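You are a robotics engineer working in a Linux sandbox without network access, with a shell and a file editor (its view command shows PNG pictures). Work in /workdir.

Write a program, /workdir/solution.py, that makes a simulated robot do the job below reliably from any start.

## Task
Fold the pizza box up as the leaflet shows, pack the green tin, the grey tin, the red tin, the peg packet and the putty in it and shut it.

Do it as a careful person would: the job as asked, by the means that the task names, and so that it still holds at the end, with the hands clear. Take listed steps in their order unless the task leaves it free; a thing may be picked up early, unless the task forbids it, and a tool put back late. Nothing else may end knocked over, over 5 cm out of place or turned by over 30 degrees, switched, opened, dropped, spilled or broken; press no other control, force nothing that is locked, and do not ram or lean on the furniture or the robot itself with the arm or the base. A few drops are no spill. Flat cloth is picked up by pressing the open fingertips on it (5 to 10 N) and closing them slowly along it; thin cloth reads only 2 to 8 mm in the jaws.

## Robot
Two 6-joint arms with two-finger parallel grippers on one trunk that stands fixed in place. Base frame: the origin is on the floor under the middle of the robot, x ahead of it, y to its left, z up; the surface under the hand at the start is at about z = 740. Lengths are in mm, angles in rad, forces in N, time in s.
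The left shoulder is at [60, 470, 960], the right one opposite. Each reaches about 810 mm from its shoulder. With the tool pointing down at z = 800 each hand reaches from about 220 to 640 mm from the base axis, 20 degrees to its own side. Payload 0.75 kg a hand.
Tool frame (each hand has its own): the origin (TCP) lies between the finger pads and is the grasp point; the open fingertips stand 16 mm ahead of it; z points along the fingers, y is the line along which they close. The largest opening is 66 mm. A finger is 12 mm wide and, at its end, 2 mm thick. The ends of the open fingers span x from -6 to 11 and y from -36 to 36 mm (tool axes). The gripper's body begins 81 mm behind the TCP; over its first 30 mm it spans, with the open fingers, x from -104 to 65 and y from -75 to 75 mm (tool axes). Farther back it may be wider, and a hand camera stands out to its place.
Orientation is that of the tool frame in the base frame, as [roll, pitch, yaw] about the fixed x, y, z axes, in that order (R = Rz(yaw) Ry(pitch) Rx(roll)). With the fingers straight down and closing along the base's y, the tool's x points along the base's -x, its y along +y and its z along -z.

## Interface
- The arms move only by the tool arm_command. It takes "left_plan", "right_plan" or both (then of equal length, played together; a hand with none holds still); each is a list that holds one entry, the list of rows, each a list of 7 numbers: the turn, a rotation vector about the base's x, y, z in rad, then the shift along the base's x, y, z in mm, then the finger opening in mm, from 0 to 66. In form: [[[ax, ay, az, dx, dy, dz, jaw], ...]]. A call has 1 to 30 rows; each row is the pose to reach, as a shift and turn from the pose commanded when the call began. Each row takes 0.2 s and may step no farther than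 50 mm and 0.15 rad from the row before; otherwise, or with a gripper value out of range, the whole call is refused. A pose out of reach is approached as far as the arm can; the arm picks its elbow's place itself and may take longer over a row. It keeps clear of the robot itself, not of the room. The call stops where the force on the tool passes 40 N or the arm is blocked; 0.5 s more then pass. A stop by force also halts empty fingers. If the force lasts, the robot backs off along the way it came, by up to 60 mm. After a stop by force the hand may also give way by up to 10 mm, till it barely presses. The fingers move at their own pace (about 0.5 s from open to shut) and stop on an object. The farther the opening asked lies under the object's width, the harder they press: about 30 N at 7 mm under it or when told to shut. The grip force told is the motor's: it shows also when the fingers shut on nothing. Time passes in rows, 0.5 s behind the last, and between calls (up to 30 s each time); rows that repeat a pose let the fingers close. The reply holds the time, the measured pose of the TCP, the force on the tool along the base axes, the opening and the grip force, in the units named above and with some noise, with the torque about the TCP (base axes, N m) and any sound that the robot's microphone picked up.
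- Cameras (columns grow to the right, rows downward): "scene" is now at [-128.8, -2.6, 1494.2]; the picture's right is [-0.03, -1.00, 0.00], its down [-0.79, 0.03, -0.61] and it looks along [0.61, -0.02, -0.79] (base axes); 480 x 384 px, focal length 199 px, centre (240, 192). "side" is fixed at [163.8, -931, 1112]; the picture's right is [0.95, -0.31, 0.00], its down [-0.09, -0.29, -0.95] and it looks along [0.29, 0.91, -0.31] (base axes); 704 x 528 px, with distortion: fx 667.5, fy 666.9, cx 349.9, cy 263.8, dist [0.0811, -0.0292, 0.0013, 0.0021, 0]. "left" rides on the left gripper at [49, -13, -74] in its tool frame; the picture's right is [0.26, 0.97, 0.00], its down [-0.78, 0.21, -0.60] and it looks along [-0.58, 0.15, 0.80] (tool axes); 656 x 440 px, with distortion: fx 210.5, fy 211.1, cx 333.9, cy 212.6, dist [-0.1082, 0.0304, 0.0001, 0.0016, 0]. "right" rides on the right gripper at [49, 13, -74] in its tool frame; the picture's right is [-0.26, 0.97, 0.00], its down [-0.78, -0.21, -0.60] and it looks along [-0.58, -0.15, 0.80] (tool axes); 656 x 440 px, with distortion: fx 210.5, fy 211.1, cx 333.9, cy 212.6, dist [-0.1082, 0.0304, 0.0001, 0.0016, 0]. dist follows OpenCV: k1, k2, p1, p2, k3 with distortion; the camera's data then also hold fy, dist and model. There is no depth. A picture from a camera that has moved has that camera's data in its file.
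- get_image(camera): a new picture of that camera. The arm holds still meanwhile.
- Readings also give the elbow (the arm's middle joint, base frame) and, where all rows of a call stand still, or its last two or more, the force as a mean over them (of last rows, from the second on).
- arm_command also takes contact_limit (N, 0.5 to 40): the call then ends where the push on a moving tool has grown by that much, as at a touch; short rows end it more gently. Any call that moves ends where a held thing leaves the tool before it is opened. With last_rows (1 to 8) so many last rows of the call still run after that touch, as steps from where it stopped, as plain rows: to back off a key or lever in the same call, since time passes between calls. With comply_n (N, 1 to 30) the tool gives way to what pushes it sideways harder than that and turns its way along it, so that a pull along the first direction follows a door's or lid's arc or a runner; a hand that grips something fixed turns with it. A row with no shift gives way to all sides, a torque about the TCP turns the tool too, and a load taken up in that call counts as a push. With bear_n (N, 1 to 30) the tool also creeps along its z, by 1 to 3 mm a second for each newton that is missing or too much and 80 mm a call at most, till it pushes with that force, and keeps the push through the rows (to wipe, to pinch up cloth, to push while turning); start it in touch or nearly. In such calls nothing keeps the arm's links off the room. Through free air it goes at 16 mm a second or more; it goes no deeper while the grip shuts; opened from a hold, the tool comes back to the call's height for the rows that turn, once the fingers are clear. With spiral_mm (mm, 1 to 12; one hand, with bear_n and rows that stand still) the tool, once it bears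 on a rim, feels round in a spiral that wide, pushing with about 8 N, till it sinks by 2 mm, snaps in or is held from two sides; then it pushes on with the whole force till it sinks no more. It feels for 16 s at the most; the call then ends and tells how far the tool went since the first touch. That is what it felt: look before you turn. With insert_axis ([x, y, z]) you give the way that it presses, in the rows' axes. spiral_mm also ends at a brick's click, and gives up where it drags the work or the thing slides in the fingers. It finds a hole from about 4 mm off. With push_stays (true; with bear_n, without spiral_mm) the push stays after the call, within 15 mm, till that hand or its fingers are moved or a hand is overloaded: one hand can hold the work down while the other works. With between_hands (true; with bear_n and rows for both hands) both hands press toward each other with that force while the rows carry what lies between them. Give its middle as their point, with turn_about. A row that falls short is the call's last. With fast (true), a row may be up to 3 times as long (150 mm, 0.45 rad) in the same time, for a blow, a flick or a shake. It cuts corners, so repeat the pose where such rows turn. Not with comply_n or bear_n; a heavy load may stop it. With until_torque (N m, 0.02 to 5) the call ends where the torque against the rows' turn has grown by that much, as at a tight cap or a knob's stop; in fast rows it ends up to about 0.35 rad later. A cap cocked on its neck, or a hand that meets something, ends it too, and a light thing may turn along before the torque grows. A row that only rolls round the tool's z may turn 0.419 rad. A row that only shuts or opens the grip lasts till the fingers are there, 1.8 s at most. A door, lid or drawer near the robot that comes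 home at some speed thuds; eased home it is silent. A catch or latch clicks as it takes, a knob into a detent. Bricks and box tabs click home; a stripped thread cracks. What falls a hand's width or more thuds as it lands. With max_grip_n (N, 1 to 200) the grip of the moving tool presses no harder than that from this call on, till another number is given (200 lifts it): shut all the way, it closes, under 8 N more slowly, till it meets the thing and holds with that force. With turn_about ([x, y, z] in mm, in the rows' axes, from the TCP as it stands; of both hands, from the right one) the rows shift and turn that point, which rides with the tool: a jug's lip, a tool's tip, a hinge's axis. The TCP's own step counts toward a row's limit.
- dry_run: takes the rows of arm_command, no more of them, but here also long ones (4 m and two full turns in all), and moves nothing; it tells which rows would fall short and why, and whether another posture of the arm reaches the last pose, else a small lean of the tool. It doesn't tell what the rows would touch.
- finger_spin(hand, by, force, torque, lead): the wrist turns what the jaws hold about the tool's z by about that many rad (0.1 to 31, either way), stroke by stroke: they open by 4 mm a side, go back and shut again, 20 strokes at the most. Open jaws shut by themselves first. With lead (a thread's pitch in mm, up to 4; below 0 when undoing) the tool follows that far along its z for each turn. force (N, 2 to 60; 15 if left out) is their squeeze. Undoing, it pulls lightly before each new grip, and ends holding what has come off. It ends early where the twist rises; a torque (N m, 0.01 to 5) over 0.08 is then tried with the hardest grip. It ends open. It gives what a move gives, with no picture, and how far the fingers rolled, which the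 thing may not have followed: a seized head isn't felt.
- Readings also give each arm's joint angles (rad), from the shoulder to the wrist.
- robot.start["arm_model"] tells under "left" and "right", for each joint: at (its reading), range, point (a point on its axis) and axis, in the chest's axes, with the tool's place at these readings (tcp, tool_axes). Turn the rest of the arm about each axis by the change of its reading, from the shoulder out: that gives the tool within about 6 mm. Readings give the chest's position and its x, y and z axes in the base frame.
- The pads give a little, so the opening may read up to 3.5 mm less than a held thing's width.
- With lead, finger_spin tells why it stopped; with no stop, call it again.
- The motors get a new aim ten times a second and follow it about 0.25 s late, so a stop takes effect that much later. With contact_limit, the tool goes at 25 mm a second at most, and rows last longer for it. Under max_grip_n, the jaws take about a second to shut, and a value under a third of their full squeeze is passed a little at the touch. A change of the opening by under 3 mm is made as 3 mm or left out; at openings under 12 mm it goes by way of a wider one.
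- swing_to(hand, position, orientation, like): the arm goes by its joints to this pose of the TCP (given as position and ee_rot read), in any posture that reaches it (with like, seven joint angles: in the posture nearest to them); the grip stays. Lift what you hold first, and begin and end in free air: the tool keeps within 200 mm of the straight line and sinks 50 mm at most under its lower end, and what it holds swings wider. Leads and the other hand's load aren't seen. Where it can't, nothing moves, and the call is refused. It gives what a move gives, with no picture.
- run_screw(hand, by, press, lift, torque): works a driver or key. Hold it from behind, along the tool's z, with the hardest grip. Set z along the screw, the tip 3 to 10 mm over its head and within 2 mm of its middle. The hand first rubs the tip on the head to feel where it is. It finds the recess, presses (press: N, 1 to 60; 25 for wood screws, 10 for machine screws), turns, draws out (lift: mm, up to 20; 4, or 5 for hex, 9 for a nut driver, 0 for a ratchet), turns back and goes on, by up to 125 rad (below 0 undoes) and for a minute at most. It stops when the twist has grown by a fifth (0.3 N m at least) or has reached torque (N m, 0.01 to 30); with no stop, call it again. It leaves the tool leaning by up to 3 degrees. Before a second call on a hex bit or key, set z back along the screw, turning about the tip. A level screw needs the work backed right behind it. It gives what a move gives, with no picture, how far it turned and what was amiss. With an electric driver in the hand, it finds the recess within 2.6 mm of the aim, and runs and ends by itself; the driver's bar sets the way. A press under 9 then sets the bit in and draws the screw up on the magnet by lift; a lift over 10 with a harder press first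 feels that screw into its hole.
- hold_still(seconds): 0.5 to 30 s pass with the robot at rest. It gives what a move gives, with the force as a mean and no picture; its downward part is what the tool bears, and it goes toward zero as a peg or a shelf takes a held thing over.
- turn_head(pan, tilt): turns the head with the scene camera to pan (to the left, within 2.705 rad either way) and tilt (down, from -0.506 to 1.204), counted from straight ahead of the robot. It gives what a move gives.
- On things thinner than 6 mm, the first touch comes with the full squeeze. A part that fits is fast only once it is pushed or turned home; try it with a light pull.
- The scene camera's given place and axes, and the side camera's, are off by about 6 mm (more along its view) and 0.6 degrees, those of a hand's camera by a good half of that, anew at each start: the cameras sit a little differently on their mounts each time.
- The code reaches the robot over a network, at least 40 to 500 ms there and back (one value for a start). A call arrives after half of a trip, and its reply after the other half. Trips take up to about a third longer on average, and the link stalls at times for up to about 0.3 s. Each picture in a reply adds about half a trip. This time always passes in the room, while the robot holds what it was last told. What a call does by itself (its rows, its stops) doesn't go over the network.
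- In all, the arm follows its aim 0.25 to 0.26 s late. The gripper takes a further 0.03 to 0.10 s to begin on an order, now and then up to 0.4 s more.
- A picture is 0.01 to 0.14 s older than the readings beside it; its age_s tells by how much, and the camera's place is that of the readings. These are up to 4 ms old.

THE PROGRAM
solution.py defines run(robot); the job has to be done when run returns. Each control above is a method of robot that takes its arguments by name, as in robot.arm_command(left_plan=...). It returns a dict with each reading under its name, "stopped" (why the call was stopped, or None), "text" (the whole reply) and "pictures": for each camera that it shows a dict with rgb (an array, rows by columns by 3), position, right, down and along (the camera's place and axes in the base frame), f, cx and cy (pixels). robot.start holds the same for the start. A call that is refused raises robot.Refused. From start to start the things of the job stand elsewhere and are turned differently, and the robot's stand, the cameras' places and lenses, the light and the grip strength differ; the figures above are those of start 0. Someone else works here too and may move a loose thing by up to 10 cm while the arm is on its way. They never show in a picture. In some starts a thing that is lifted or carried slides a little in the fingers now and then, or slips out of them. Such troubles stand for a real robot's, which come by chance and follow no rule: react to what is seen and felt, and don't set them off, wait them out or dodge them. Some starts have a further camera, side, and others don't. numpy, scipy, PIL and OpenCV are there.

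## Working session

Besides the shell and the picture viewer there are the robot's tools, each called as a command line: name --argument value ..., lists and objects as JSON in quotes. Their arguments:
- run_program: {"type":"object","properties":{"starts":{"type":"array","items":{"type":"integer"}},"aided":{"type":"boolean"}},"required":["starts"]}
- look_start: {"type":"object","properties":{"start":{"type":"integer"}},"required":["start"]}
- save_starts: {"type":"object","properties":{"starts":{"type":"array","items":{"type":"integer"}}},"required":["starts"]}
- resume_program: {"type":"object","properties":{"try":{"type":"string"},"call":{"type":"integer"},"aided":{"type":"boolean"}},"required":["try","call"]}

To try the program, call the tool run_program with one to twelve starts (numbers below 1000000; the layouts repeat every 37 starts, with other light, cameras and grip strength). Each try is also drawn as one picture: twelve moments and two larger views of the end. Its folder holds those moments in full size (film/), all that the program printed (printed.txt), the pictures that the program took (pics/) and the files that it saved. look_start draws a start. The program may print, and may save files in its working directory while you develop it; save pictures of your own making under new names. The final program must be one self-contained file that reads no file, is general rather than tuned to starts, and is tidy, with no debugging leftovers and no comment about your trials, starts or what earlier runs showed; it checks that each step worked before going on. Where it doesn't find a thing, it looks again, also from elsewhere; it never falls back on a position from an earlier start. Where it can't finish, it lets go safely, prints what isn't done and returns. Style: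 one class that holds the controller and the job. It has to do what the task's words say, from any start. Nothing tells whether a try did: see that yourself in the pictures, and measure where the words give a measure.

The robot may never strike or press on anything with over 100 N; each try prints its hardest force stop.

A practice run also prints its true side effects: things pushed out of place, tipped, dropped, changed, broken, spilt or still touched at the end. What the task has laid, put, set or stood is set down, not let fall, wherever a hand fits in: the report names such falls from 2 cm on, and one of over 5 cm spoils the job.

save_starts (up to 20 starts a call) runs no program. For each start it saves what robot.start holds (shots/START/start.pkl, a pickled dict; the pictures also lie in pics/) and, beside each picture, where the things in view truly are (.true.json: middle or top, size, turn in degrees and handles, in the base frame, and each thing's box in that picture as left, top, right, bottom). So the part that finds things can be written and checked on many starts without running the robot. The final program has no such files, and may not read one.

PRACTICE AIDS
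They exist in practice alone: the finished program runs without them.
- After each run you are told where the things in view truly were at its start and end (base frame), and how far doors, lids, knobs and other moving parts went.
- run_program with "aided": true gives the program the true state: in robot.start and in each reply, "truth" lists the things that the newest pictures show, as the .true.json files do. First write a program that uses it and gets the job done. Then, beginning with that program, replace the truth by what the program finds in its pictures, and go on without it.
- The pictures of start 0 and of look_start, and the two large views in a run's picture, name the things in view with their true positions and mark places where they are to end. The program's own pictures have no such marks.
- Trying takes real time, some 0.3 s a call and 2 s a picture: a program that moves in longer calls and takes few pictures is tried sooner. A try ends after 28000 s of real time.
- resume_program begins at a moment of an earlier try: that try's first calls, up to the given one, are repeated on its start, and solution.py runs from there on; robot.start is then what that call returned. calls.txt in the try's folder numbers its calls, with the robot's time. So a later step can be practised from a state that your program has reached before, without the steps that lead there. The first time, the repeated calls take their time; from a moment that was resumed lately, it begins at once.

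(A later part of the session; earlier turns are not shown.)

```bash
cd /workdir && cat src/40_job.py
```

```text
    # ------------------------------------------------------------ placing the box
    def drag_blank(self):
        """Slide the blank under two fingertips. The wrists lean outward, so that they don't jam."""
        paths, stages = {}, np.linspace(self.place, self.goal, 6)
        for hand, spot in zip(HANDS, ((0, 70, 2), (60, -205, 2))):
            track = [apply(on_table(stage), spot) for stage in stages]
            lean = turn_deg(np.cross(UP, track[0] - self.arms[hand].shoulder), 22) @ tool()
            drag = 3.5 * unit(track[-1] - track[0]) - 5.5 * UP
            way = [(track[0] + 8 * UP, 0 * UP), (track[0], -4 * UP), *product(track, [drag])]
            paths[hand] = [stop(point, self.reachable(hand, pose(lean, point))[:3, :3], 0, push, UP)
                           for point, push in way]
        self.travel({hand: path[0] for hand, path in paths.items()}, BASE)
        self.move(paths, 45, BASE)

    def drag_box(self):
        """Slide the box by its front wall."""
        self.travel({"left": stop((0, EAR_V, 14), tool(), 30)})
        self.pinch("left", "front wall")
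        self.move({"left": [stop((0, EAR_V, 14), tool(), 0, -UP)]}, 45, on_table(self.goal))
        self.grip("left", 30)

    def straighten(self, shift=15.0, degrees=5.0):
        """Slide the box to where it should be, unless it is within these bounds of that."""
        for patience in (1, 1, 1.2, 1.4, 1.6, 2):
            error = (self.goal - self.place) / patience
            if np.hypot(*error[:2]) < shift and abs(error[2]) < np.radians(degrees):
                return
            if self.angles["inner"] > 70:
                self.drag_box()
            else:
                self.drag_blank()
            self.place = self.place + 0.9 * (self.goal - self.place)
            self.dbg("dragged", "left", "right")
            self.move({hand: [self.raised(hand, 0), self.raised(hand, 20)] for hand in HANDS}, 50)
            self.locate()
        raise RuntimeError("the box doesn't slide into place")

    def lay_out(self):
        """Bring the blank to where it is folded, with nothing in the way."""
        self.make_room()
        self.locate()
        self.straighten(8, 2)
        self.make_room()

    # ------------------------------------------------------------ folding in general
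    def begin_fold(self, *creases):
        """Make sure that the box is in place, and note which creases are about to move."""
        self.straighten()
        self.loose = creases

    def set_crease(self, seconds):
        """Hold a fold for a while, so that the card springs back less."""
        self.robot.hold_still(seconds=seconds)

    def check_fold(self, name, least):
        """Look at the box, and make sure that a crease stays folded by at least this angle."""
        self.locate(*self.loose)
        if self.angles[name] < least:
            raise RuntimeError(f"the {name} stands at only {self.angles[name]:.0f} degrees")

    def check_pinch(self, hand, name):
        """Make sure that the shut fingers hold card."""
        self.dbg("pinch " + name, hand)
        if not 0.8 < self.gap(hand) < 12:
            raise RuntimeError(f"the {name} isn't between the fingers")

    def pinch(self, hand, name):
        """Shut the fingers on a panel."""
        self.grip(hand, 0)
        self.check_pinch(hand, name)

    def hold_floor(self, **waiting):
        """Press the floor down with the left hand, clear of the back wall and the lid."""
        self.hold_down("left", (0, -35), tool(-90, 0, 25), 27, **waiting)

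    def on_panel(self, name, point, rotation, jaw=0.0, push=(0, 0, 0), **angles):
        """A waypoint given on the flat blank, carried along with a panel as it is folded."""
        frame = panel_frames({**self.angles, **angles})[name]
        return carried(frame, stop(point, rotation, jaw, push))

    @staticmethod
    def on_arc(crease, out, radius, angle, rotation, jaw, inward=0.0, onward=0.0, sink=0.0):
        """The outer fingertip on an arc about a crease, pushing toward it and along the arc."""
        radial, along = cos(angle) * out + sin(angle) * UP, cos(angle) * UP - sin(angle) * out
        return stop(crease + radius * radial - sink * UP, rotation, jaw,
                    onward * along - inward * radial, out)

    # ------------------------------------------------------------ the sides and their ears
    def on_side(self, s, radius, angle, inward=0.0, onward=0.0, sink=1.0, jaw=OPEN):
        """The outer fingertip on an arc about the foot of the far (s = 1) or near (s = -1) side."""
        foot, rotation = (s * SIDE_U, -20, 0), turn_deg(UP, -8 * s) @ tool(90, 6 * s, -32)
        return self.on_arc(foot, s * FAR, radius, angle, rotation, jaw, inward, onward, sink)

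    def pry_side(self, s):
        """Press a fingertip against the edge of a side that lies flat and lift it by friction,
        so far that it no longer springs back to the table."""
        arc = partial(self.on_side, s)
        force, brace = (25, 6) if s > 0 else (27, -10)
        self.hold_down("left", (-28, 28), tool(-90, -10 * s, 28), force, (brace, 0),
                       right=arc(62, 0, sink=-8))
        self.move({"right": [arc(62, 0, 0, -2), arc(53, 0, 2, -2.5), arc(53, 0, 7, -2.5)]}, 20)
        self.move({"right": [arc(52, 0, 18, -1.5)]})
        self.dbg("loaded", "right", "left")
        self.move({"right": [arc(52, 10, 18, 7)]}, 6)
        self.move({"right": [arc(52, 20, 18, 9.5), arc(52, 31, 17, 9.5)]}, 20)
        self.dbg("lifted", "right", "left")
        if np.hypot(*self.lag("right")[:2]) > 9:
            raise RuntimeError(f"the fingertip slid off the {SIDES[s]} side")
        self.move({"right": [arc(52, 24, 10, 3), arc(52, 14, 2, -1), arc(60, 14), arc(64, 14),
                             arc(62, 0, sink=-4)]}, 60)
        self.let_up("left")

    def fold_side(self, s):
        """Get a fingertip under a side and bend it so far over that it springs back to upright."""
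        name, arc = f"{SIDES[s]} side", partial(self.on_side, s)
        self.begin_fold(name)
        start = max(0, self.angles[name] - 18)
        if self.angles[name] < 6:
            self.pry_side(s)
        self.hold_down("left", (5 * s, 36), tool(-90 - 20 * s, -12 * s, 28), 27, (9 * s, 0),
                       right=arc(62, start, sink=-8))
        self.move({"right": [arc(62, start, 0, -2), arc(53, start, 1, -2),
                             arc(53, start, 6, -2)]}, 20)
        self.move({"right": [arc(53, max(angle, start), push, 3, sink=9)
                             for angle, push in ((20, 7), (32, 6), (45, 5), (60, 3), (75, 1))]}, 40)
        self.dbg("75", "right")
        self.move({"right": [arc(43, angle, 0, push, jaw=36)
                             for angle, push in ((90, 3), (110, 3), (130, 3), (142, 9))]}, 40)
        self.set_crease(15)
        self.dbg("135", "left", "right")
        self.move({"right": [arc(43, angle, jaw=36) for angle in (135, 110, 85, 72)]
                   + [arc(85, 80, jaw=36)]}, 50)
        self.angles.update({name: 84, f"{SIDES[s]} front ear": -11, f"{SIDES[s]} back ear": -11})
        self.let_up("left")
        self.check_fold(name, 84 if start < 50 else 82)

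    def fold_ear(self, s, end):
        """Pinch a side's front or back ear and turn it inward; the other hand holds the box."""
        name, hand = f"{SIDES[s]} {end} ear", "left" if end == "front" else "right"
        e = HANDS[hand]

        def at(angle, jaw=0.0, height=36):
            spin = turn_deg(UP, s * e * angle)
            crease = (s * (SIDE_U + 33 * cos(self.angles[f"{SIDES[s]} side"])), e * EAR_V, height)
            return stop(crease + spin @ (0, e * 36, 0), spin @ tool(-90 * s * e), jaw)

        if self.angles[name] >= 50:
            return
        self.begin_fold(name)
        start = 15 * max(-1, round(self.angles[name] / 15) - 1)
        if end == "front":
            self.hold_down("right", (-12 * s, -75), tool(0, 0, -27), 20, left=at(start, 50))
        else:
            on_wall = partial(stop, (25 - 25 * s, EAR_V, 10), tool())
            self.travel({"right": at(start, 50), "left": on_wall(36)})
            self.grip("left", 0)
            self.move({"left": [on_wall(0, -15 * UP)]})
        self.pinch(hand, name)
        self.move({hand: [at(angle) for angle in range(start + 15, 151, 15)]}, 80)
        self.check_pinch(hand, name)
        self.set_crease(8)
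        self.move({hand: [at(130), at(110), at(90), at(88, 24), at(88, 24, 80)]}, 80)
        self.angles[name] = 85
        if end == "front":
            self.let_up("right")
        else:
            self.move({"left": [self.raised("left", 0)]})
            self.grip("left", 36)
            self.let_up("left")
        self.check_fold(name, 50)

    # ------------------------------------------------------------ the front wall
    def on_front(self, radius, angle, inward=0.0, onward=0.0, sink=0.5, lean=35):
        """The outer fingertip on an arc about the foot of the front wall."""
        foot, rotation = (FRONT_U, WALL_V, 0), tool(0, 0, lean)
        return self.on_arc(foot, FRONT, radius, angle, rotation, 40, inward, onward, sink)

    @staticmethod
    def astride(v, w, lean, jaw=64):
        """The open hand astride the front wall, placed by the fingertip outside the box."""
        return stop((FRONT_U, v, w), tool(0, 0, lean), jaw, finger=FRONT)

    @staticmethod
    def pliers(v, w, jaw, lean=-6):
        """The open hand astride the front wall, with a fingertip pressing on the inner wall."""
        return stop((FRONT_U, v, w), tool(0, 0, lean), jaw, (0, -1.5 * (jaw > 50), -5), -FRONT)

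    def lift_front(self):
        """Pry the front up by its edge, get a fingertip under it and crease its foot."""
        arc, steep = self.on_front, partial(self.on_front, lean=8)
        meet = [steep(119, 0, 0, -1), steep(110, 0, 3, -1.5), steep(110, 0, 6, -1.5)]
        self.move({"left": meet}, 20)
        self.move({"left": [steep(109, 0, 9, -1)]})
        self.dbg("loaded", "left")
        self.move({"left": [steep(109, 4, 9, 1.2, 0)]}, 5)
        self.dbg("4", "left")
        self.move({"left": [steep(108, 12, 8, 2, 0), steep(108, 22, 8, 2, 0)]}, 30)
        self.dbg("22", "left")
        self.move({"left": [steep(108, 16, 3), steep(116, 15), steep(122, 10),
                            steep(119, 0, sink=-4)]}, 50)
        self.move({"left": meet}, 20)
        self.dbg("under", "left")
        self.move({"left": [arc(*way) for way in (
            (109, 3, 5, 0.5, 0, 25), (108, 9, 5, 1, 0, 35), (107, 20, 5, 2.5, 1, 35),
            (106, 33, 4, 3.5, 1, 33), (106, 45, 3, 2.5, 1, 30), (106, 60, 2, 2, 1, 28),
            (104, 75, 1, 2, 1, 26), (103, 88, 0, 2, 1, 26))]}, 50)
        self.dbg("90", "left")
        self.move({"left": [arc(107, 70), arc(110, 50), arc(112, 32), arc(125, 28)]}, 70)
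        self.dbg("rest", "left")

    def crease_front(self):
        """Pinch the inner wall and crease it, stand the front upright and bend it over the ears."""
        def held(wall, inner, jaw=0.0, reach=35):
            first, second = (cos(angle) * FRONT + sin(angle) * UP for angle in (wall, inner))
            position = (FRONT_U, WALL_V, CARD / 2) + WALL_H * first + reach * second
            return stop(position, tool(0, 0, 90 - inner), jaw)

        def over(angle, jaw, onward):
            return self.on_arc((FRONT_U, EAR_V, WALL_H + CARD / 2), FRONT, 33, 90 + angle,
                               tool(0, 0, angle / 5), jaw, 0, onward)

        self.move({"left": [held(35, 44, 50, 72), held(35, 44, 50)]}, 60)
        if self.grip("left", 0) < 0.8:  # work farther from the table's edge, where a tip can catch
            self.goal = np.maximum(self.goal - (3, 12, 0), WORK_PLACE - (9, 36, 0))
        self.check_pinch("left", "inner wall")
        self.move({"left": [held(45, inner) for inner in (65, 85, 102)]}, 60)
        self.dbg("creased", "left")
        self.move({"left": [held(wall, 102) for wall in (60, 75, 89)]}, 50)
        self.dbg("up", "left")
        for angle, force in ((15, 1), (35, 3), (60, 5), (85, 5)):
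            self.move({"left": [over(angle, 30, force)]}, 40)
            self.dbg("over %d" % angle, "left")
        self.move({"left": [over(85, 0, 5), self.pliers(58, 57, 0, -7),
                            self.pliers(58, 57, 64, -7)]}, 30)
        self.dbg("open", "left")
        self.move({"left": [self.pliers(59, 45, 60)]}, 30)

    def seat_tabs(self):
        """Squeeze the double wall, lifting it where the tabs jam on the floor. Then lean the
        hand, so that one finger draws the tabs down into their slots."""
        self.grip("left", 0)
        for height in (17, 20, 23):
            if self.gap("left") > 11:
                self.dbg("jammed", "left")
                self.move({"left": [stop((FRONT_U, 90, height), tool(0, 0, -4), 0, 2 * UP)]}, 30)
        for lean in (-7, -12, -16):
            self.dbg("squeezed", "left")
            if self.sounds.count("click") < 2:
                self.move({"left": [stop((FRONT_U, 92, 14), tool(0, 0, lean), 0, -4 * UP)]}, 30)
        self.grip("left", 30)
        self.move({"left": [stop((FRONT_U, EAR_V, w), tool(), jaw)
                            for w, jaw in ((15, 34), (80, OPEN), (110, OPEN))]}, 60)

    def fold_front(self):
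        """Raise the front wall and fold its inner wall over the ears, down into the box.
        A front that is already creased, but has sprung open, is gathered up from outside."""
        creased = self.angles["top"] > 30
        self.begin_fold("front")
        ready = self.astride(148, 28, 35) if creased else self.on_front(120, 0, sink=-9, lean=8)
        self.hold_down("right", (-25, -40), tool(0, -5, -38), 26, (0, 2), left=ready)
        if creased:
            for way in ((125, 30, 35), (112, 35, 33), (100, 40, 30), (101, 45, 0, 42)):
                self.move({"left": [self.astride(*way)]}, 40)
                self.dbg("astride", "left")
        else:
            self.lift_front()
            self.crease_front()
        self.move({"left": [self.pliers(64, 34, 52), self.pliers(68, 27, 42),
                            stop((FRONT_U, 86, 16), tool(0, 0, -4), 39, -4 * UP)]}, 30)
        self.dbg("pliers", "left")
        self.sounds = []
        self.seat_tabs()
        self.let_up("right")
        self.angles.update(front=90, top=80, inner=100)
        self.check_fold("front", 80)

    def lock_front(self):
        """Press the front wall down from above, and make sure that its tabs have clicked home."""
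        def press(height, force=0.0):
            return stop((0, EAR_V - 1, height), tool(-90), OPEN, -force * UP)

        if "click" not in self.sounds:
            self.travel({"left": stop((FRONT_U, 90, 18), tool(), 39)})
            self.seat_tabs()
        self.travel({"left": press(WALL_H + 10)})
        self.move({"left": [press(WALL_H + 2), press(WALL_H + 2, 27)]}, 30)
        self.set_crease(6)
        self.dbg("pressed", "left")
        self.let_up("left")
        self.angles.update(top=90, inner=90)
        if "click" not in self.sounds:
            raise RuntimeError("the tabs haven't clicked home")

    # ------------------------------------------------------------ the back wall and the lid
    def raise_back(self):
        """Tip the box toward its front, so that the right hand gets round the end of the lid.
        Then lift the lid by that end until the back wall is creased."""
        def on_wall(tilt, jaw=0.0):
            tipped = about(turn_deg(-FAR, tilt), WALL_V * FRONT)
            return carried(tipped, stop((0, EAR_V, 14), tool(), jaw))

        def on_end(back, lean, jaw=0.0, depth=28):
            held = apply(panel_frames({"back": back})["flap"], (0, depth - FLAP_END_V, CARD / 2))
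            return stop(held, tool(0, 0, -lean), jaw)

        self.begin_fold("back", "lid")
        self.travel({"left": on_wall(0, 36), "right": on_end(12, 60, OPEN, -45)})
        self.grip("left", 0)
        for tilt in (6, 10, 14):
            self.move({"left": [on_wall(tilt)]}, 30)
            self.dbg("tilted", "left")
        self.move({"right": [on_end(14, 60, OPEN)]}, 80)
        self.dbg("round", "right")
        self.grip("right", 14)
        self.move({"left": [on_wall(0)]}, 30)
        self.grip("left", 36)
        self.dbg("down", "left", "right")
        self.hold_floor()
        self.move({"right": [on_end(26, 62, 14)]}, 60)
        self.pinch("right", "flap")
        for back in (40, 55, 70, 88):
            self.move({"right": [on_end(back - 7, 97 - back), on_end(back, 90 - back)]}, 80)
            self.dbg("up", "right")
        self.set_crease(8)
        self.move({"right": [on_end(back, 90 - back) for back in range(82, 51, -6)]}, 80)
        self.grip("right", 50)
        self.move({"right": [on_end(52, 38, 50, -20)]}, 80)
        self.angles.update(back=29, lid=-3, flap=-1)
        self.let_up("left")
        self.check_fold("back", 12)

    def fold_wing(self, s):
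        """Pinch a wing of the lid and bend it so far over that it springs back to square."""
        name, rotation = f"{SIDES[s]} wing", turn_deg(UP, 4 + 18 * s) @ tool(90 + 90 * s, 0, -90)

        def at(angle, jaw=0.0, v=-297):
            return self.on_panel(name, (s * (WING_U + 37.5 - s / 2), v, CARD / 2), rotation, jaw,
                                 (0, -2 * (jaw == 0), 0), **{name: angle})

        self.begin_fold(name, "back", "flap")
        start = self.angles[name]
        end = 158 if start < 70 else np.clip(158 + (92 - start) / FOLD_KEPT, 158, 170)
        self.hold_floor(right=at(start, OPEN, -400))
        self.move({"right": [at(start, OPEN)]})
        self.pinch("right", name)
        self.move({"right": [at(angle) for angle in np.linspace(start, end, 14)]}, 70)
        self.dbg("turned", "right")
        self.set_crease(10)
        self.move({"right": [at(angle) for angle in (135, 120, 105, 90)]}, 70)
        self.grip("right", 24)
        self.move({"right": [at(90, 24, -400)]})
        self.angles[name] = 89
        self.let_up("left")
        self.check_fold(name, 88.5 if start < 70 else 86)

    def fold_flap(self):
        """Pinch the flap at the end of the lid and crease it; it has to stay in the fingers."""
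        def at(angle, jaw=0.0, depth=27):
            point = (0, depth - FLAP_END_V, CARD / 2)
            return self.on_panel("flap", point, tool(0, 0, -90), jaw, flap=angle)

        if self.angles["flap"] > 45:
            return
        self.begin_fold("back")
        self.hold_floor(right=at(0, OPEN, -30))
        self.move({"right": [at(0, OPEN)]})
        self.pinch("right", "flap")
        self.move({"right": [at(angle) for angle in range(0, 121, 12)]}, 70)
        self.check_pinch("right", "flap")
        self.set_crease(8)
        self.move({"right": [at(angle) for angle in (105, 90, 72)]}, 70)
        self.grip("right", 40)
        self.move({"right": [at(72, 40, -40)]})
        self.angles["flap"] = 70
        self.let_up("left")
        self.locate("back")

    def on_lid(self, back, lid, reach, lean, jaw=0.0, force=0.0, gap=0.0):
        """A fingertip on the outside of the lid, this far from its hinge, with these two folds."""
        touch = self.on_panel("lid", (0, -TOP_V - reach, -gap), DOWN, 0, force * UP,
                              back=back, lid=lid)
        return stop(touch.pose[:3, 3], tool(0, 0, -lean), jaw, touch.push, FRONT)

    def swing_lid(self):
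        """Push the lid over from behind until its wings are between the sides, while the left
        hand holds the box by its front wall."""
        def hook(v, w, jaw=20, force=0.0):
            return stop((0, v, w), tool(0, 0, 45), jaw, -force * UP, -FRONT)

        behind = partial(self.on_lid, self.angles["back"], self.angles["lid"], lean=60, gap=20)
        self.travel({"left": hook(81, 62, 36), "right": behind(215)})
        self.move({"left": [hook(82, 50, 36), hook(84.5, 49, 20, 2), hook(84.5, 49, 20, 7)]}, 30)
        self.move({"right": [behind(165)]}, 80)
        rise = [self.on_lid(max(back, self.angles["back"]), max(lid, self.angles["lid"]), *rest)
                for back, lid, *rest in (
                    (40, 0, 165, 62), (55, 0, 160, 62), (70, 0, 130, 58), (86, 0, 58, 50, OPEN, 1),
                    (90, 15, 58, 45, OPEN, 5), (90, 30, 58, 38, OPEN, 5),
                    (90, 45, 58, 34, OPEN, 5), (90, 56, 58, 33, OPEN, 4))]
        self.move({"right": rise}, 50)
        self.dbg("up", "left", "right")
        if self.lag("right")[1] < -7:
            self.move({"right": rise[::-1]}, 50)
            self.angles.update(back=50, lid=20)
            raise RuntimeError("a wing catches on the side")
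        self.move({"left": [hook(84.5, 50, 24), hook(90, 62, 24), hook(128, 70, 0),
                            hook(122, 135, 0)]}, 60)
        self.dbg("left away", "right")
        self.move({"right": [self.on_lid(90, 67, 58, 33, OPEN, 2)]}, 30)
        self.dbg("down", "right")

    def tuck_flap(self):
        """Bend the flap inward and guide it behind the front wall as the lid sinks."""
        def on_flap(lid, flap, force):
            touch = self.on_panel("flap", (0, -FLAP_V - 26, 0), DOWN, 0, force * UP,
                                  back=90, lid=lid, flap=flap)
            return stop(touch.pose[:3, 3], tool(0, 0, 50), 0, touch.push)

        for flap, force in ((60, 0), (75, 1), (95, 2), (118, 4)):
            self.move({"left": [on_flap(67, flap, force)]}, 40)
            self.dbg("tuck", "left", "right")
        for lid, flap in ((74, 114), (81, 108)):
            self.move({"left": [on_flap(lid, flap, 4)],
                       "right": [self.on_lid(90, lid, 58, 31, OPEN, 8)]}, 30)
            self.dbg("in", "left", "right")
        self.move({"left": [stop((0, 130, 80), tool(0, 0, 50))]}, 40)
        self.dbg("left away", "right")

    def shut(self):
        """Swing the lid over, tuck its flap in, press it home and see that it stays shut."""
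        self.locate()
        self.begin_fold("lid", "back")
        self.swing_lid()
        self.tuck_flap()
        self.move({"right": [self.on_lid(90, 91, 58, 30, OPEN, 12)]}, 30)
        self.dbg("home", "right")
        self.set_crease(10)
        self.dbg("home", "right")
        self.let_up("right")
        self.move({"right": [self.raised("right", 130)]})
        self.dbg("free", "right")
        self.angles.update(back=88, lid=93, flap=87)
        self.check_fold("lid", 85)

    # ------------------------------------------------------------ the job
    def steps(self):
        """The steps of the job in the leaflet's order, each with its title."""
        def both(title, fold, *arguments):
            return [(f"the {SIDES[s]} {title}", partial(fold, s, *arguments)) for s in SIDES]

        return [("finding the blank", self.survey),
                ("laying the blank out", self.lay_out),
                *both("side", self.fold_side),
                *both("front ear", self.fold_ear, "front"),
                ("the front wall", self.fold_front),
                ("locking the front wall", self.lock_front),
                *both("back ear", self.fold_ear, "back"),
                ("the back wall", self.raise_back),
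                *both("wing", self.fold_wing),
                ("the flap", self.fold_flap),
                *[(f"packing the {name}", partial(self.pack, name)) for name in THINGS],
                ("shutting the lid", self.shut)]

    def attempt(self, title, step, tries=6):
        """Do a step; after a setback let go, look and try again. Tell whether it got done."""
        setbacks = (RuntimeError, ValueError, self.robot.Refused)
        for arm in self.arms.values():
            arm.most_push = MOST_PUSH
        for retry in range(tries):
            try:
                if retry and step != self.survey:
                    self.locate(*self.loose)
                self.loose = ()
                step()
                return True
            except setbacks as trouble:
                print(f"Trouble with {title}: {trouble}")
                with suppress(*setbacks):
                    self.let_go()
        return False

    def run(self):
        """Do the steps in their order as far as they work, and tell what is left."""
        steps = self.steps()
        while steps and self.attempt(*steps[0]):
            steps.pop(0)
        if steps:
            print("Not done: " + ", ".join(title for title, _ in steps))
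        else:
            print("The box is folded, packed and shut.")
```

```bash
cd /workdir && cat src/10_head.py src/20_ctrl.py
```

```text
"""Fold a pizza box from its flat blank, pack five things into it and shut it.

The arms are soft and their readings are off, so the program first calibrates arms and cameras on
the outline of the blank. It then keeps a model of the box (its place and the angle of each crease),
plans every fold in that model and fits the model to new pictures to check the fold.

Lengths are in mm and forces in N. Folds and leans are in degrees, joints and headings in rad.
A place is x, y and heading on the table; a pose or frame is a 4 x 4 matrix.
"""

import re
from contextlib import suppress
from functools import partial
from itertools import product
from types import SimpleNamespace

import cv2
import numpy as np
from scipy.ndimage import map_coordinates
from scipy.spatial.transform import Rotation

# ---------------------------------------------------------------- the robot
HANDS = {"left": 1, "right": -1}
JOINTS = [0, 1, 3, 4, 5, 6]  # the readings that belong to moving joints
TABLE_Z = 740.0
STAND_X, STAND_Z = 179.0, 833.0  # front edge of the robot's stand
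TIP = np.array([3.0, 0.0, 16.0])  # middle between the fingertips, from the TCP
TIP_HALF = 5.3  # half the width of a fingertip
TIP_CORNERS = np.array([[TIP_HALF, -33.3, -0.3], [TIP_HALF, 33.3, -0.3]])
OPEN = 66.0
UP = np.array([0.0, 0.0, 1.0])
DOWN = np.diag([-1.0, 1.0, -1.0])  # rotation of a hand that points straight down
BASE = np.eye(4)
CALL_ROWS, ROW_TIME, ROW_SHIFT, ROW_TURN = 30, 0.2, 48.0, 0.14
MOST_PUSH = 30.0
LEAST_BEND = 0.62  # of an elbow

# The hand as boxes in the fingertip frame: from and to in x, in y from its middle, and in z.
FINGER_BOXES = np.array([[-9, 9, 0, 7, -12, 0], [-14, 14, 0, 12, -26, -12],
                         [-20, 20, 0, 19, -44, -26], [-27, 27, 0, 28, -91, -44]])
BODY_BOXES = np.array([[-30, 30, 0, 75, -116, -91], [30, 62, 0, 28, -111, -91],
                       [-113, -30, 0, 25, -151, -111], [-33, 33, 0, 33, -245, -116]])

# Joint lag in rad: sag per unit of gravity load, and friction without and with that load.
LINK_WEIGHTS = np.array([0.8, 0.35, 1.0])
SAG = np.array([0.0, 24.8, 26.3, 74.0, 49.0, 0.0]) / 1000
FRICTION = np.array([4.9, 1.2, 6.0, 2.2, 2.0, 5.0]) / 1000
LOAD_FRICTION = np.array([0.0, 14.5, 3.7, 9.0, 9.0, 0.0]) / 1000
STIFFNESS = np.array([90, 265, 227, 78, 80, 20]) * 1000.0  # N mm per rad

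# Spread of what is calibrated: joint zeros, shift and tilt of an arm's foot, camera mount.
ARM_SPREAD = np.array([.015, .012, .012, .045, .045, .045, 8, 8, 5, .003, .003,
                       2.5, 2.5, 3, .004, .004, .004])
CAMERA_SPREAD = np.array([5, 5, 8, .008, .008, .008])

# Where the left and the right hand look from: x, y, height, yaw, lean along x and along y.
BOX_STATION = ((395, 125, 160, -90, 0, 10), (395, -300, 200, 90, 0, -10))
SEARCH_STATIONS = (((500, 150, 210, 0, -18, 8), (500, -220, 210, 0, -18, -5)),
                   ((390, 70, 200, 0, -8, 12), (390, -250, 200, 0, -8, 0)),
                   ((570, 250, 190, 0, -22, 0), (560, -350, 190, 0, -18, 0)),
                   ((300, 130, 200, 0, 0, 5), (300, -250, 200, 0, 0, -5)))

# ---------------------------------------------------------------- the box
# Box frame: origin on the table under the middle of the floor, u across the blank away from
# the robot, v toward the front wall, w up. Creases and ends are measured on the flat blank.
CARD = 2.8
SIDE_U, WALL_V, EAR_V, WALL_H = 91.5, 96.6, 93.2, 53.0
TOP_V, INNER_V, INNER_END_V = 149.6, 156.3, 206.3
WING_U, WING_END_U, FLAP_V, FLAP_END_V = 86.9, 131.5, 332.6, 378.0
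FAR, FRONT = np.array([1.0, 0.0, 0.0]), np.array([0.0, 1.0, 0.0])
SIDES = {1: "far", -1: "near"}
FRONT_U = 5.0  # where the left hand works on the front wall
FOLD_KEPT = 0.6  # the share of a fold that stays when the card springs back
WORK_PLACE = np.array([395.0, -12.0, 0.0])  # both hands reach every panel here
PACK_PLACE = np.array([345.0, -12.0, 0.0])  # leaves room for a hand behind the far side
GUESSES = np.array([(0, 0, 0), (0, 70, 0), (0, -70, 0), (0, 0, 0.4), (0, 0, -0.4),
                    (-70, 0, 0), (70, 0, 0)])  # shifts from which a displaced box is sought

# ---------------------------------------------------------------- the things to pack
# A colour is a cone in the plane of red over green and blue over green (logarithms against the
# white table): its direction, its half opening in degrees, and where its apex lies.
THINGS = {
    name: SimpleNamespace(size=np.array(size, float), round=size[0] == size[1],
                          hue=np.array(hue), opening=opening, apex=apex)
    for name, size, hue, opening, apex in (
        ("green tin", (33, 33, 24), (-0.99, -0.15), 22, 0.18),
        ("grey tin", (33, 33, 24), (-0.7, 0.7), 33, -0.14),
        ("red tin", (33, 33, 24), (1.0, -0.05), 28, 0.18),
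        ("peg packet", (53, 36, 18), (0.08, -1.0), 16, 0.2),
        ("putty", (58, 34, 20), (-0.6, 0.8), 26, 0.15))}
SURE, DOUBTFUL = 0.75, 0.45  # scores of a sighting
TIN_HOMES = np.array([(-54, 32), (0, 44), (54, 32)])  # in the box frame
BLOCK_HOMES = np.array([(-36, -40), (36, -40)])
PARKING = WORK_PLACE[:2] + ([(179, v) for v in range(-343, 213, 15)] + [(130, 202)])
LEAFLET_X, LEAFLET_SLOPE = 610.0, 0.5  # the hands stay this side of where the leaflet leans


def mirrored(half):
    """An outline that is symmetric in u, from its one half."""
    return half + [(-u, v) for u, v in reversed(half)]


def make_panels():
    """Each panel's parent, a point and the direction of its crease, and its flat outline."""
    table = {
        "floor": (None, (0, 0), (1, 0), mirrored([(SIDE_U, WALL_V), (SIDE_U, -WALL_V)])),
        "front": ("floor", (0, WALL_V), (1, 0), mirrored([(92.5, TOP_V), (92.5, WALL_V)])),
        "top": ("front", (0, TOP_V), (1, 0), mirrored([(88.7, INNER_V), (88.7, TOP_V)])),
        "inner": ("top", (0, INNER_V), (1, 0), mirrored(
            [(33, INNER_END_V), (34, 209.2), (67, 209.2), (68, INNER_END_V), (86, INNER_END_V),
             (88.5, INNER_V)])),
        "back": ("floor", (0, -WALL_V), (-1, 0), mirrored([(90, -WALL_V), (90, -TOP_V)])),
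        "lid": ("back", (0, -TOP_V), (-1, 0), mirrored([(WING_U, -TOP_V), (WING_U, -FLAP_V)])),
        "flap": ("lid", (0, -FLAP_V), (-1, 0), mirrored([(82.3, -FLAP_V), (70.2, -FLAP_END_V)])),
    }
    side = [(SIDE_U, EAR_V), (144.4, EAR_V), (144.4, -EAR_V), (SIDE_U, -EAR_V)]
    front_ear = [(94, EAR_V), (94, 152), (132.4, 152), (142.3, 133.5), (142.3, EAR_V)]
    back_ear = [(142.3, -EAR_V), (142.3, -134), (132.6, -153.4), (94, -153.4), (94, -EAR_V)]
    wing = [(WING_U, -157.7), (98.4, -160.9), (107.7, -168.2), (116.8, -179.5),
            (124.1, -191.5), (WING_END_U, -207.7), (WING_END_U, -309.8), (WING_U, -327.6)]
    for s, name in SIDES.items():
        for part, parent, point, axis, outline in (
                ("side", "floor", (SIDE_U, 0), (0, -s), side),
                ("front ear", name + " side", (118, EAR_V), (1, 0), front_ear),
                ("back ear", name + " side", (118, -EAR_V), (-1, 0), back_ear),
                ("wing", "lid", (WING_U, -241), (0, -s), wing)):
            table[f"{name} {part}"] = (parent, (s * point[0], point[1]), axis,
                                       [(s * u, v) for u, v in outline[::s]])
    return {name: SimpleNamespace(parent=parent, point=np.array([*point, CARD / 2]),
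                                  axis=np.array([*axis, 0.0]),
                                  outline=np.array([(u, v, CARD / 2) for u, v in outline]))
            for name, (parent, point, axis, outline) in table.items()}


PANELS = make_panels()


# ---------------------------------------------------------------- geometry
def cos(degrees):
    """The cosine of an angle in degrees."""
    return np.cos(np.radians(degrees))


def sin(degrees):
    """The sine of an angle in degrees."""
    return np.sin(np.radians(degrees))


def unit(vector):
    """The vector, or each of several, at length one."""
    vector = np.asarray(vector, float)
    return vector / (np.linalg.norm(vector, axis=-1, keepdims=True) + 1e-12)


def turn(vector):
    """The rotation matrix of a rotation vector."""
    return cv2.Rodrigues(np.asarray(vector, float))[0]


def turn_vector(rotation):
    """The rotation vector of a rotation matrix."""
    return Rotation.from_matrix(rotation).as_rotvec()


def turn_deg(axis, degrees):
    """The rotation by so many degrees about an axis."""
    return turn(unit(axis) * np.radians(degrees))


def pose(rotation=None, position=(0, 0, 0)):
    """A pose from its rotation and position."""
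    result = np.eye(4)
    if rotation is not None:
        result[:3, :3] = rotation
    result[:3, 3] = position
    return result


def inverse(frame):
    """The inverse of a frame."""
    return pose(frame[:3, :3].T, -frame[:3, :3].T @ frame[:3, 3])


def apply(frame, points):
    """Points that are given in a frame, in that frame's parent."""
    return np.asarray(points, float) @ frame[:3, :3].T + frame[:3, 3]


def about(rotation, point):
    """The frame that rotates about a point."""
    return pose(rotation, point - rotation @ point)


def shifted(frame, shift):
    """The frame, moved without a turn."""
    return pose(frame[:3, :3], frame[:3, 3] + shift)


def on_table(place):
    """The frame of a place on the table."""
    return pose(turn((0, 0, place[2])), (place[0], place[1], TABLE_Z))


def step_toward(start, end):
    """The end pose, or the pose on the way to it that one row may reach."""
    shift, spin = end[:3, 3] - start[:3, 3], turn_vector(end[:3, :3] @ start[:3, :3].T)
    share = 1 / max(1, np.linalg.norm(shift) / ROW_SHIFT, np.linalg.norm(spin) / ROW_TURN)
    return pose(turn(share * spin) @ start[:3, :3], start[:3, 3] + share * shift)


def tool(yaw=0.0, lean_u=0.0, lean_v=0.0):
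    """A hand's rotation: rolled by yaw, the wrist leaning toward +v, then toward +u."""
    lean = turn_deg((0, 1, 0), lean_u) @ turn_deg((-1, 0, 0), lean_v)
    return lean @ turn_deg(UP, yaw) @ DOWN


def stop(position, rotation, jaw=0.0, push=(0, 0, 0), finger=(0, 0, 0)):
    """A waypoint. The position is that of the middle between the fingertips, or else that of
    the lowest inner corner of the fingertip which lies in the direction `finger`."""
    side = np.sign(np.round(rotation[:, 1] @ finger, 3))
    lowest = np.clip(-60 * rotation[2, 0], -TIP_HALF, TIP_HALF) * np.any(finger)
    return SimpleNamespace(pose=pose(rotation, position - rotation @ (lowest, side * jaw / 2, 0)),
                           jaw=float(jaw), push=np.array(push, float))


def stop_at(frame, jaw=0.0, lift=0.0):
    """A waypoint at a pose, or so much above it."""
    return stop(frame[:3, 3] + lift * UP, frame[:3, :3], jaw)


def carried(frame, waypoint):
    """A waypoint that is given in a frame, in that frame's parent."""
    return SimpleNamespace(pose=frame @ waypoint.pose, jaw=waypoint.jaw,
                           push=frame[:3, :3] @ waypoint.push)


def panel_frames(angles):
    """For each panel the map from flat-blank coordinates to the box frame."""
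    frames = {None: np.eye(4)}
    for name, panel in PANELS.items():
        fold = about(turn_deg(panel.axis, angles.get(name, 0.0)), panel.point)
        frames[name] = frames[panel.parent] @ fold
    del frames[None]
    return frames


def folded(angles, owners, points, weight=1.0):
    """Points of the flat blank (directions, with weight 0) in the frame of the folded box."""
    frames = np.array(list(panel_frames(angles).values()))[owners]
    return np.einsum("nij,nj->ni", frames[:, :3, :3], points) + weight * frames[:, :3, 3]


def within(outline, points):
    """Which of the 2D points lie inside the polygon."""
    x, y = points[..., 0, None], points[..., 1, None]
    a, b = outline, np.roll(outline, -1, axis=0)
    cross = a[:, 0] + (y - a[:, 1]) * (b[:, 0] - a[:, 0]) / (b[:, 1] - a[:, 1] + 1e-9)
    return (((a[:, 1] > y) != (b[:, 1] > y)) & (x < cross)).sum(-1) % 2 == 1


def on_blank(points):
    """Which of the points, in the box frame, the flat blank covers."""
    return np.any([within(panel.outline, points) for panel in PANELS.values()], axis=0)


def make_rim(step=4.0):
    """Points round all panels of the flat blank, their outward normals and their panels."""
    points, normals, owners = [], [], []
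    for k, panel in enumerate(PANELS.values()):
        for a, b in zip(panel.outline, np.roll(panel.outline, -1, axis=0)):
            length, along = np.linalg.norm(b - a), unit(b - a)
            for t in np.linspace(2, length - 2, int(length / step)) if length > 6 else ():
                points.append(a + along * t)
                normals.append(np.cross(UP, along))
                owners.append(k)
    return SimpleNamespace(points=np.array(points), normals=np.array(normals),
                           owners=np.array(owners))


RIM = make_rim()


def cast(eye, points, level=0.0):
    """Where the lines from the eye through the points meet a level above the table."""
    drop = np.maximum(eye[2] - points[..., 2:], 10)
    return eye[:2] + (points - eye)[..., :2] * (eye[2] - level) / drop


def top_face(name, place):
    """The outline of a thing's top face, with its height above the table."""
    thing, angles = THINGS[name], np.radians(np.arange(0, 360, 22.5))
    ring = np.c_[np.cos(angles), np.sin(angles)]
    if not thing.round:
        ring /= np.abs(ring).max(1, keepdims=True)
    return apply(on_table(place), np.c_[ring / 2, np.ones(16)] * thing.size) - TABLE_Z * UP


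def clearance(target, jaw, obstacles, load=None):
    """The least distance of the hand, and of a load of that size, from the obstacle points,
    or of the hand's body from the table."""
    boxes = [FINGER_BOXES + (0, 0, jaw / 2, jaw / 2, 0, 0), BODY_BOXES]
    if load is not None:
        boxes.append([[-load[0] / 2, load[0] / 2, 0, jaw / 2, -load[2], 8]])
    boxes, local = np.vstack(boxes)[:, None], apply(inverse(target), obstacles)
    local[:, 1] = np.abs(local[:, 1])
    local = local[(np.abs(local[:, 0]) < 150) & (local[:, 1] < 110)]
    beyond = np.maximum(np.maximum(boxes[..., ::2] - local, local - boxes[..., 1::2]), 0)
    rise = np.c_[[target[2, 0], -abs(target[2, 1]), target[2, 2]]]
    lowest = (BODY_BOXES.reshape(-1, 3, 2) * rise).min(2).sum(1).min() + target[2, 3]
    return min(np.sqrt((beyond ** 2).sum(-1).min(initial=35.0 ** 2)), lowest - TABLE_Z - 6)


# ---------------------------------------------------------------- fitting
def climb(score, values, steps, scales):
    """Raise the score by trying steps, ever finer ones; return the values and their score."""
    best = score(values)
    for scale, step in product(scales, steps):
        for candidate in [values + k * scale * step for k in (-1, 1, -2, 2, -3, 3)]:
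            gain = score(candidate) - best
            if gain > 0:
                values, best = candidate, best + gain
    return values, best


def descend(values, prior, spread, terms):
    """Robust Gauss-Newton steps on the values, in place. A term holds a misfit function,
    the indices of the values that it depends on, its weight and its outlier scale."""
< truncated lines 328-503 >
...m.sense * q[0]))
        fore = waist @ turn((0, q[1] + q[2] - np.pi / 2, 0)) @ turn((arm.sense * q[3], 0, 0))
        end = fore @ turn((0, q[4], 0)) @ turn((arm.sense * q[5], 0, 0)) @ turn((0, np.pi / 2, 0))
        lift = q[1] + arm.kink
        elbow = arm.shoulder + waist @ (np.sin(lift), 0, np.cos(lift)) * arm.upper
        wrist = elbow + fore[:, 0] * arm.fore
        places = np.array([arm.shoulder, arm.shoulder, elbow, wrist, wrist, wrist])
        axes = np.array([arm.sense * waist[:, 2], waist[:, 1], waist[:, 1],
                         arm.sense * fore[:, 0], fore[:, 1], arm.sense * end[:, 2]])
        return pose(end, wrist + end @ arm.hand), places, axes

    def nominal_joints(self, hand, target):
        """Joint angles of the nominal arm for a fingertip pose, elbow up and wrist down."""
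        arm = self.arms[hand]
        x, y, z = target[:3, 3] - target[:3, :3] @ arm.hand - arm.shoulder
        a, b = arm.upper, arm.fore
        c = min(np.linalg.norm([x, y, z]), a + b - 0.01)
        lift = np.arctan2(np.hypot(x, y), z) - np.arccos((a * a + c * c - b * b) / (2 * a * c))
        bend = np.pi - np.arccos((a * a + b * b - c * c) / (2 * a * b))
        heading = np.arctan2(y, x)
        fore = turn((0, 0, heading)) @ turn((0, lift + bend - np.pi / 2, 0))
        rest = fore.T @ target[:3, :3] @ turn((0, -np.pi / 2, 0))
        return np.array([arm.sense * heading, lift - arm.kink, bend + arm.kink,
                         arm.sense * np.arctan2(rest[1, 0], -rest[2, 0]),
                         np.arccos(np.clip(rest[0, 0], -1, 1)),
                         arm.sense * np.arctan2(rest[0, 1], rest[0, 2])])

    def foot_error(self, hand):
        """How the arm's foot stands off its nominal pose."""
        error = self.errors[hand]
        return shifted(about(turn((*error[9:11], 0)), self.arms[hand].shoulder), error[6:9])

    def tip_at(self, hand, joints):
        """The calibrated pose of the fingertips at these joint readings."""
        return self.foot_error(hand) @ self.chain(hand, joints + self.errors[hand][:6])[0]

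    def joints_for(self, hand, target):
        """The joint readings at which the fingertips have this pose."""
        nominal = self.nominal_joints(hand, inverse(self.foot_error(hand)) @ target)
        return nominal - self.errors[hand][:6]

    def slack(self, hand, target):
        """How far (rad) the pose keeps the joints from their limits and singular postures."""
        joints, limits = self.joints_for(hand, target), self.arms[hand].limits
        return min(*(joints - limits[:, 0] - 0.08), *(limits[:, 1] - 0.08 - joints),
                   joints[2] - LEAST_BEND, joints[4] - 0.25)

    def reachable(self, hand, target, margin=0.1):
        """The pose, leant toward the shoulder by as much as the arm needs to reach it."""
        axis = np.cross(UP, self.arms[hand].shoulder - target[:3, 3])
        for degrees in range(60):
            leant = pose(turn_deg(axis, degrees) @ target[:3, :3], target[:3, 3])
            if self.joints_for(hand, leant)[2] > LEAST_BEND + margin:
                break
        return leant

    def read_joints(self, hand):
        """The joint readings, taken from the TCP's pose, which is told more finely."""
        rotation = Rotation.from_euler("xyz", self.reply[hand + "_ee_rot"]).as_matrix()
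        return self.nominal_joints(
            hand, pose(rotation, self.reply[hand + "_position"] + rotation @ TIP))

    def gap(self, hand):
        """The measured opening of the fingers."""
        return self.reply[hand + "_finger_gap"]

    def tip(self, hand):
        """Where the fingertips have got to."""
        return self.tip_at(hand, self.read_joints(hand))

    def aim(self, hand):
        """Where the fingertips were last sent."""
        return self.tip_at(hand, self.arms[hand].joints)

    def lag(self, hand):
        """How far the fingertips are from where they were sent, in the box's axes."""
        return (self.tip(hand) - self.aim(hand))[:3, 3] @ self.box()[:3, :3]

    def strain(self, hand, joints):
        """How far the joints must be overdriven for the fingertips to push as wanted."""
        arm, (frame, places, axes) = self.arms[hand], self.chain(hand, joints)
        push = arm.push / max(1, np.linalg.norm(arm.push) / arm.most_push)
        return np.cross(axes, frame[:3, 3] - places) @ push / STIFFNESS

    def command_for(self, hand, joints, drift):
        """The TCP command that lands the soft arm on these joints when they move as in drift."""
        frame, places, axes = self.chain(hand, joints)
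        masses = np.array([places[2], places[4], places[4] + 100 * frame[:3, 2]])
        levers = np.cross(masses[None] - places[:, None], (0, 0, -0.001))
        moments = np.einsum("jmk,jk->jm", levers, axes)
        moments[3:, 0] = 0
        load = moments @ LINK_WEIGHTS
        sent = joints - SAG * load + drift * (FRICTION + LOAD_FRICTION * np.abs(load))
        sent += self.strain(hand, joints)
        return self.chain(hand, sent)[0] @ pose(None, -TIP)

    # ------------------------------------------------------------ motion
    def resync(self, hand):
        """Take the command from the readings, where it isn't known."""
        arm = self.arms[hand]
        arm.joints, arm.drift, arm.push = self.read_joints(hand), np.zeros(6), np.zeros(3)
        arm.command = self.command_for(hand, arm.joints, arm.drift)

    def anchor(self, hand):
        """Command the hand to where it is, so that its command is known again."""
        self.resync(hand)
        with suppress(self.robot.Refused):
            self.swing(hand, self.tip(hand))

    def swing(self, hand, target):
        """Go to a pose in free air by an absolute command, so that the command is known."""
        arm = self.arms[hand]
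        joints = self.joints_for(hand, target)
        drift = np.clip((joints - arm.joints) / 0.02, -1, 1)
        command = self.command_for(hand, joints, drift)
        self.reply = self.robot.swing_to(
            hand=hand, position=command[:3, 3].tolist(),
            orientation=Rotation.from_matrix(command[:3, :3]).as_euler("xyz").tolist(),
            like=np.insert(joints, 2, 0.0).tolist())
        arm.joints, arm.drift, arm.command = joints, drift, command

    def between(self, hand, start, end):
        """A function for the poses from start to end, with the way's length and angle.
        The wrist rolls the way that its range allows."""
        normal = np.cross(start[:3, 2], end[:3, 2])
        lean = unit(normal) * np.arctan2(np.linalg.norm(normal), start[:3, 2] @ end[:3, 2])
        roll = turn_vector((turn(lean) @ start[:3, :3]).T @ end[:3, :3])[2]
        wrist = self.joints_for(hand, end)[5] - self.joints_for(hand, start)[5]
        roll += 2 * np.pi * round((self.arms[hand].sense * wrist - roll) / (2 * np.pi))
        shift = end[:3, 3] - start[:3, 3]

        def at(t):
            return pose(turn(lean * t) @ start[:3, :3] @ turn((0, 0, roll * t)),
                        start[:3, 3] + shift * t)

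        return at, np.linalg.norm(shift), np.hypot(np.linalg.norm(lean), roll)

    def last_stop(self, hand):
        """The hand's last waypoint in the base frame."""
        arm = self.arms[hand]
        return SimpleNamespace(pose=self.aim(hand), jaw=arm.jaw, push=arm.push)

    def move(self, paths, speed=150.0, frame=None):
        """Lead the hands through their waypoints, which are given in the box frame unless another
        frame is named. Two hands keep step waypoint by waypoint."""
        frame = self.box() if frame is None else frame
        stops = {hand: [self.last_stop(hand)] + [carried(frame, point) for point in path]
                 for hand, path in paths.items()}
        for hand, path in stops.items():
            for point in path[1:]:
                point.pose = self.reachable(hand, point.pose, -0.1)
        rows = {hand: [] for hand in paths}
        for k in range(max(map(len, stops.values())) - 1):
            ends = {hand: (path + path[-1:] * (k + 1))[k:k + 2] for hand, path in stops.items()}
            legs, count = {}, 0.01
            for hand, (a, b) in ends.items():
                legs[hand], length, angle = self.between(hand, a.pose, b.pose)
                count = max(count, (length + abs(b.jaw - a.jaw) / 4) / (speed * ROW_TIME),
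                            angle / np.clip(speed / 500, 0.04, 0.11),
                            np.linalg.norm(b.push - a.push) / 3)
            for t in np.linspace(0, 1, int(np.ceil(count - 0.001)) + 1)[1:]:
                for hand, (a, b) in ends.items():
                    rows[hand].append(SimpleNamespace(
                        pose=legs[hand](t), jaw=a.jaw + (b.jaw - a.jaw) * t,
                        push=a.push + (b.push - a.push) * t))
        # The jaws answer about a row sooner than the arm does, so they are told a row later.
        if any(len({point.jaw for point in path}) > 1 for path in stops.values()):
            for hand, points in rows.items():
                jaws = [self.arms[hand].jaw] + [point.jaw for point in points]
                rows[hand] = [SimpleNamespace(pose=point.pose, jaw=jaw, push=point.push)
                              for point, jaw in zip(points + points[-1:], jaws)]
        self.play(rows)

    def plan(self, hand, points):
        """The rows of one call for these waypoints (base frame)."""
        arm, rows = self.arms[hand], []
        origin = arm.command
        for point in points:
            before = arm.joints + self.strain(hand, arm.joints)
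            arm.joints = self.joints_for(hand, point.pose)
            arm.push, arm.jaw = point.push, float(np.clip(point.jaw, 0, OPEN))
            step = arm.joints + self.strain(hand, arm.joints) - before
            arm.drift = np.clip(arm.drift + step / 0.0005, -1, 1)
            arm.command = step_toward(arm.command, self.command_for(hand, arm.joints, arm.drift))
            rows.append([*turn_vector(arm.command[:3, :3] @ origin[:3, :3].T).tolist(),
                         *(arm.command[:3, 3] - origin[:3, 3]).tolist(), arm.jaw])
        return rows

    def play(self, rows):
        """Send waypoints (base frame) as they are, one a row."""
        if any(self.slack(hand, point.pose) < -0.2 for hand in rows for point in rows[hand]):
            raise RuntimeError("a pose is out of reach")
        while any(rows.values()):
            self.reply = self.robot.arm_command(
                **{hand + "_plan": [self.plan(hand, rows[hand][:CALL_ROWS])] for hand in rows})
            self.sounds += re.findall(r"\w+", str(self.reply.get("heard")))
            short = [hand for hand in rows if hand + " hand out of reach" in self.reply["text"]]
            done = self.take_up(rows, self.reply["stopped"]) if self.reply["stopped"] else CALL_ROWS
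            for hand in short:
                self.anchor(hand)
            rows = {hand: points[done:] for hand, points in rows.items()}

    def take_up(self, rows, reason):
        """After a harmless stop, bring both hands back to where they left off, and tell the row.
        Card that yields between the jaws reads as a slip; a press that was too firm is eased."""
        goals = {hand: [self.last_stop(hand)] for hand in HANDS}
        pushes = {hand: min(np.linalg.norm(arm.push), arm.most_push)
                  for hand, arm in self.arms.items()}
        harmless = "held thing" in reason
        for hand, push in pushes.items():
            if hand in reason and "force" in reason and push > 19.5:
                self.arms[hand].most_push, harmless = push - 4, min(pushes.values()) < 12
            self.anchor(hand)
        row = re.search(r"row (\d+)", reason)
        if not (row and harmless):
            raise RuntimeError(reason)
        goals.update({hand: points[:int(row[1])][-1:] for hand, points in rows.items()})
        self.move({hand: [stop_at(point.pose, point.jaw), point]
                   for hand, (point,) in goals.items()}, 40, BASE)
        return int(row[1])

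    def grip(self, hand, jaw):
        """Set the finger opening with the arm at rest; return the opening reached."""
        self.arms[hand].jaw = float(jaw)
        self.play({hand: [self.last_stop(hand)] * 2})
        return self.gap(hand)

    def here(self, hand):
        """The hand's last waypoint in the box frame."""
        return carried(inverse(self.box()), self.last_stop(hand))

    def raised(self, hand, height):
        """The hand's last waypoint without its push and at least this high."""
        now = self.here(hand)
        return stop([*now.pose[:2, 3], max(height, now.pose[2, 3])], now.pose[:3, :3], now.jaw)

    def eased(self, hand, waypoint):
        """A waypoint in free air, leant as far as the arm needs to reach it."""
        leant = self.reachable(hand, self.box() @ waypoint.pose, 0)
        return stop_at(inverse(self.box()) @ leant, waypoint.jaw)

    def travel(self, goals, frame=None, linger=False):
        """Go up, over the box and down to a waypoint for each hand."""
        height, paths = max(90, self.box_top() + 30), {}
        for hand, goal in goals.items():
            if frame is not None:
                goal = carried(inverse(self.box()) @ frame, goal)
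            above = stop_at(goal.pose, goal.jaw, max(0, height - goal.pose[2, 3]))
            paths[hand] = [self.eased(hand, self.raised(hand, height)), self.eased(hand, above)]
            paths[hand] += [goal] * (1 + linger)
        self.move(paths)

    def hold_down(self, hand, spot, rotation, force, brace=(0, 0), **waiting):
        """Press the box on the table with the shut fingers, braced sideways against the coming
        push. The other hand goes to its waiting place meanwhile."""
        self.travel({hand: stop([*spot, 10], rotation, finger=UP), **waiting})
        self.move({hand: [stop([*spot, CARD - 0.8], rotation, finger=UP),
                          stop([*spot, CARD - 0.8], rotation, 0, [*brace, -force], UP)]}, 25)

    def let_up(self, hand):
        """End the hand's push and lift it off."""
        now = self.here(hand)
        self.move({hand: [self.raised(hand, 0), self.raised(hand, now.pose[2, 3] + 8)]}, 40)

    def let_go(self):
        """Set down what is carried, release what is pinched and draw both hands back."""
        for hand in HANDS:
            self.move({hand: [self.raised(hand, 0)]}, 40)
            now = self.here(hand)
            if self.gap(hand) > now.jaw + 14:
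                self.move({hand: [stop([*now.pose[:2, 3], 9], now.pose[:3, :3])]}, 40)
            if self.gap(hand) > now.jaw + 0.8:
                self.grip(hand, min(self.gap(hand) + 20, OPEN))
        paths = {}
        for hand in HANDS:
            now = self.here(hand)
            back = -now.pose[:3, 2] if now.pose[2, 3] > WALL_H + 10 else UP
            paths[hand] = [stop_at(shifted(now.pose, 60 * back), now.jaw)]
        self.move(paths, 60)
```

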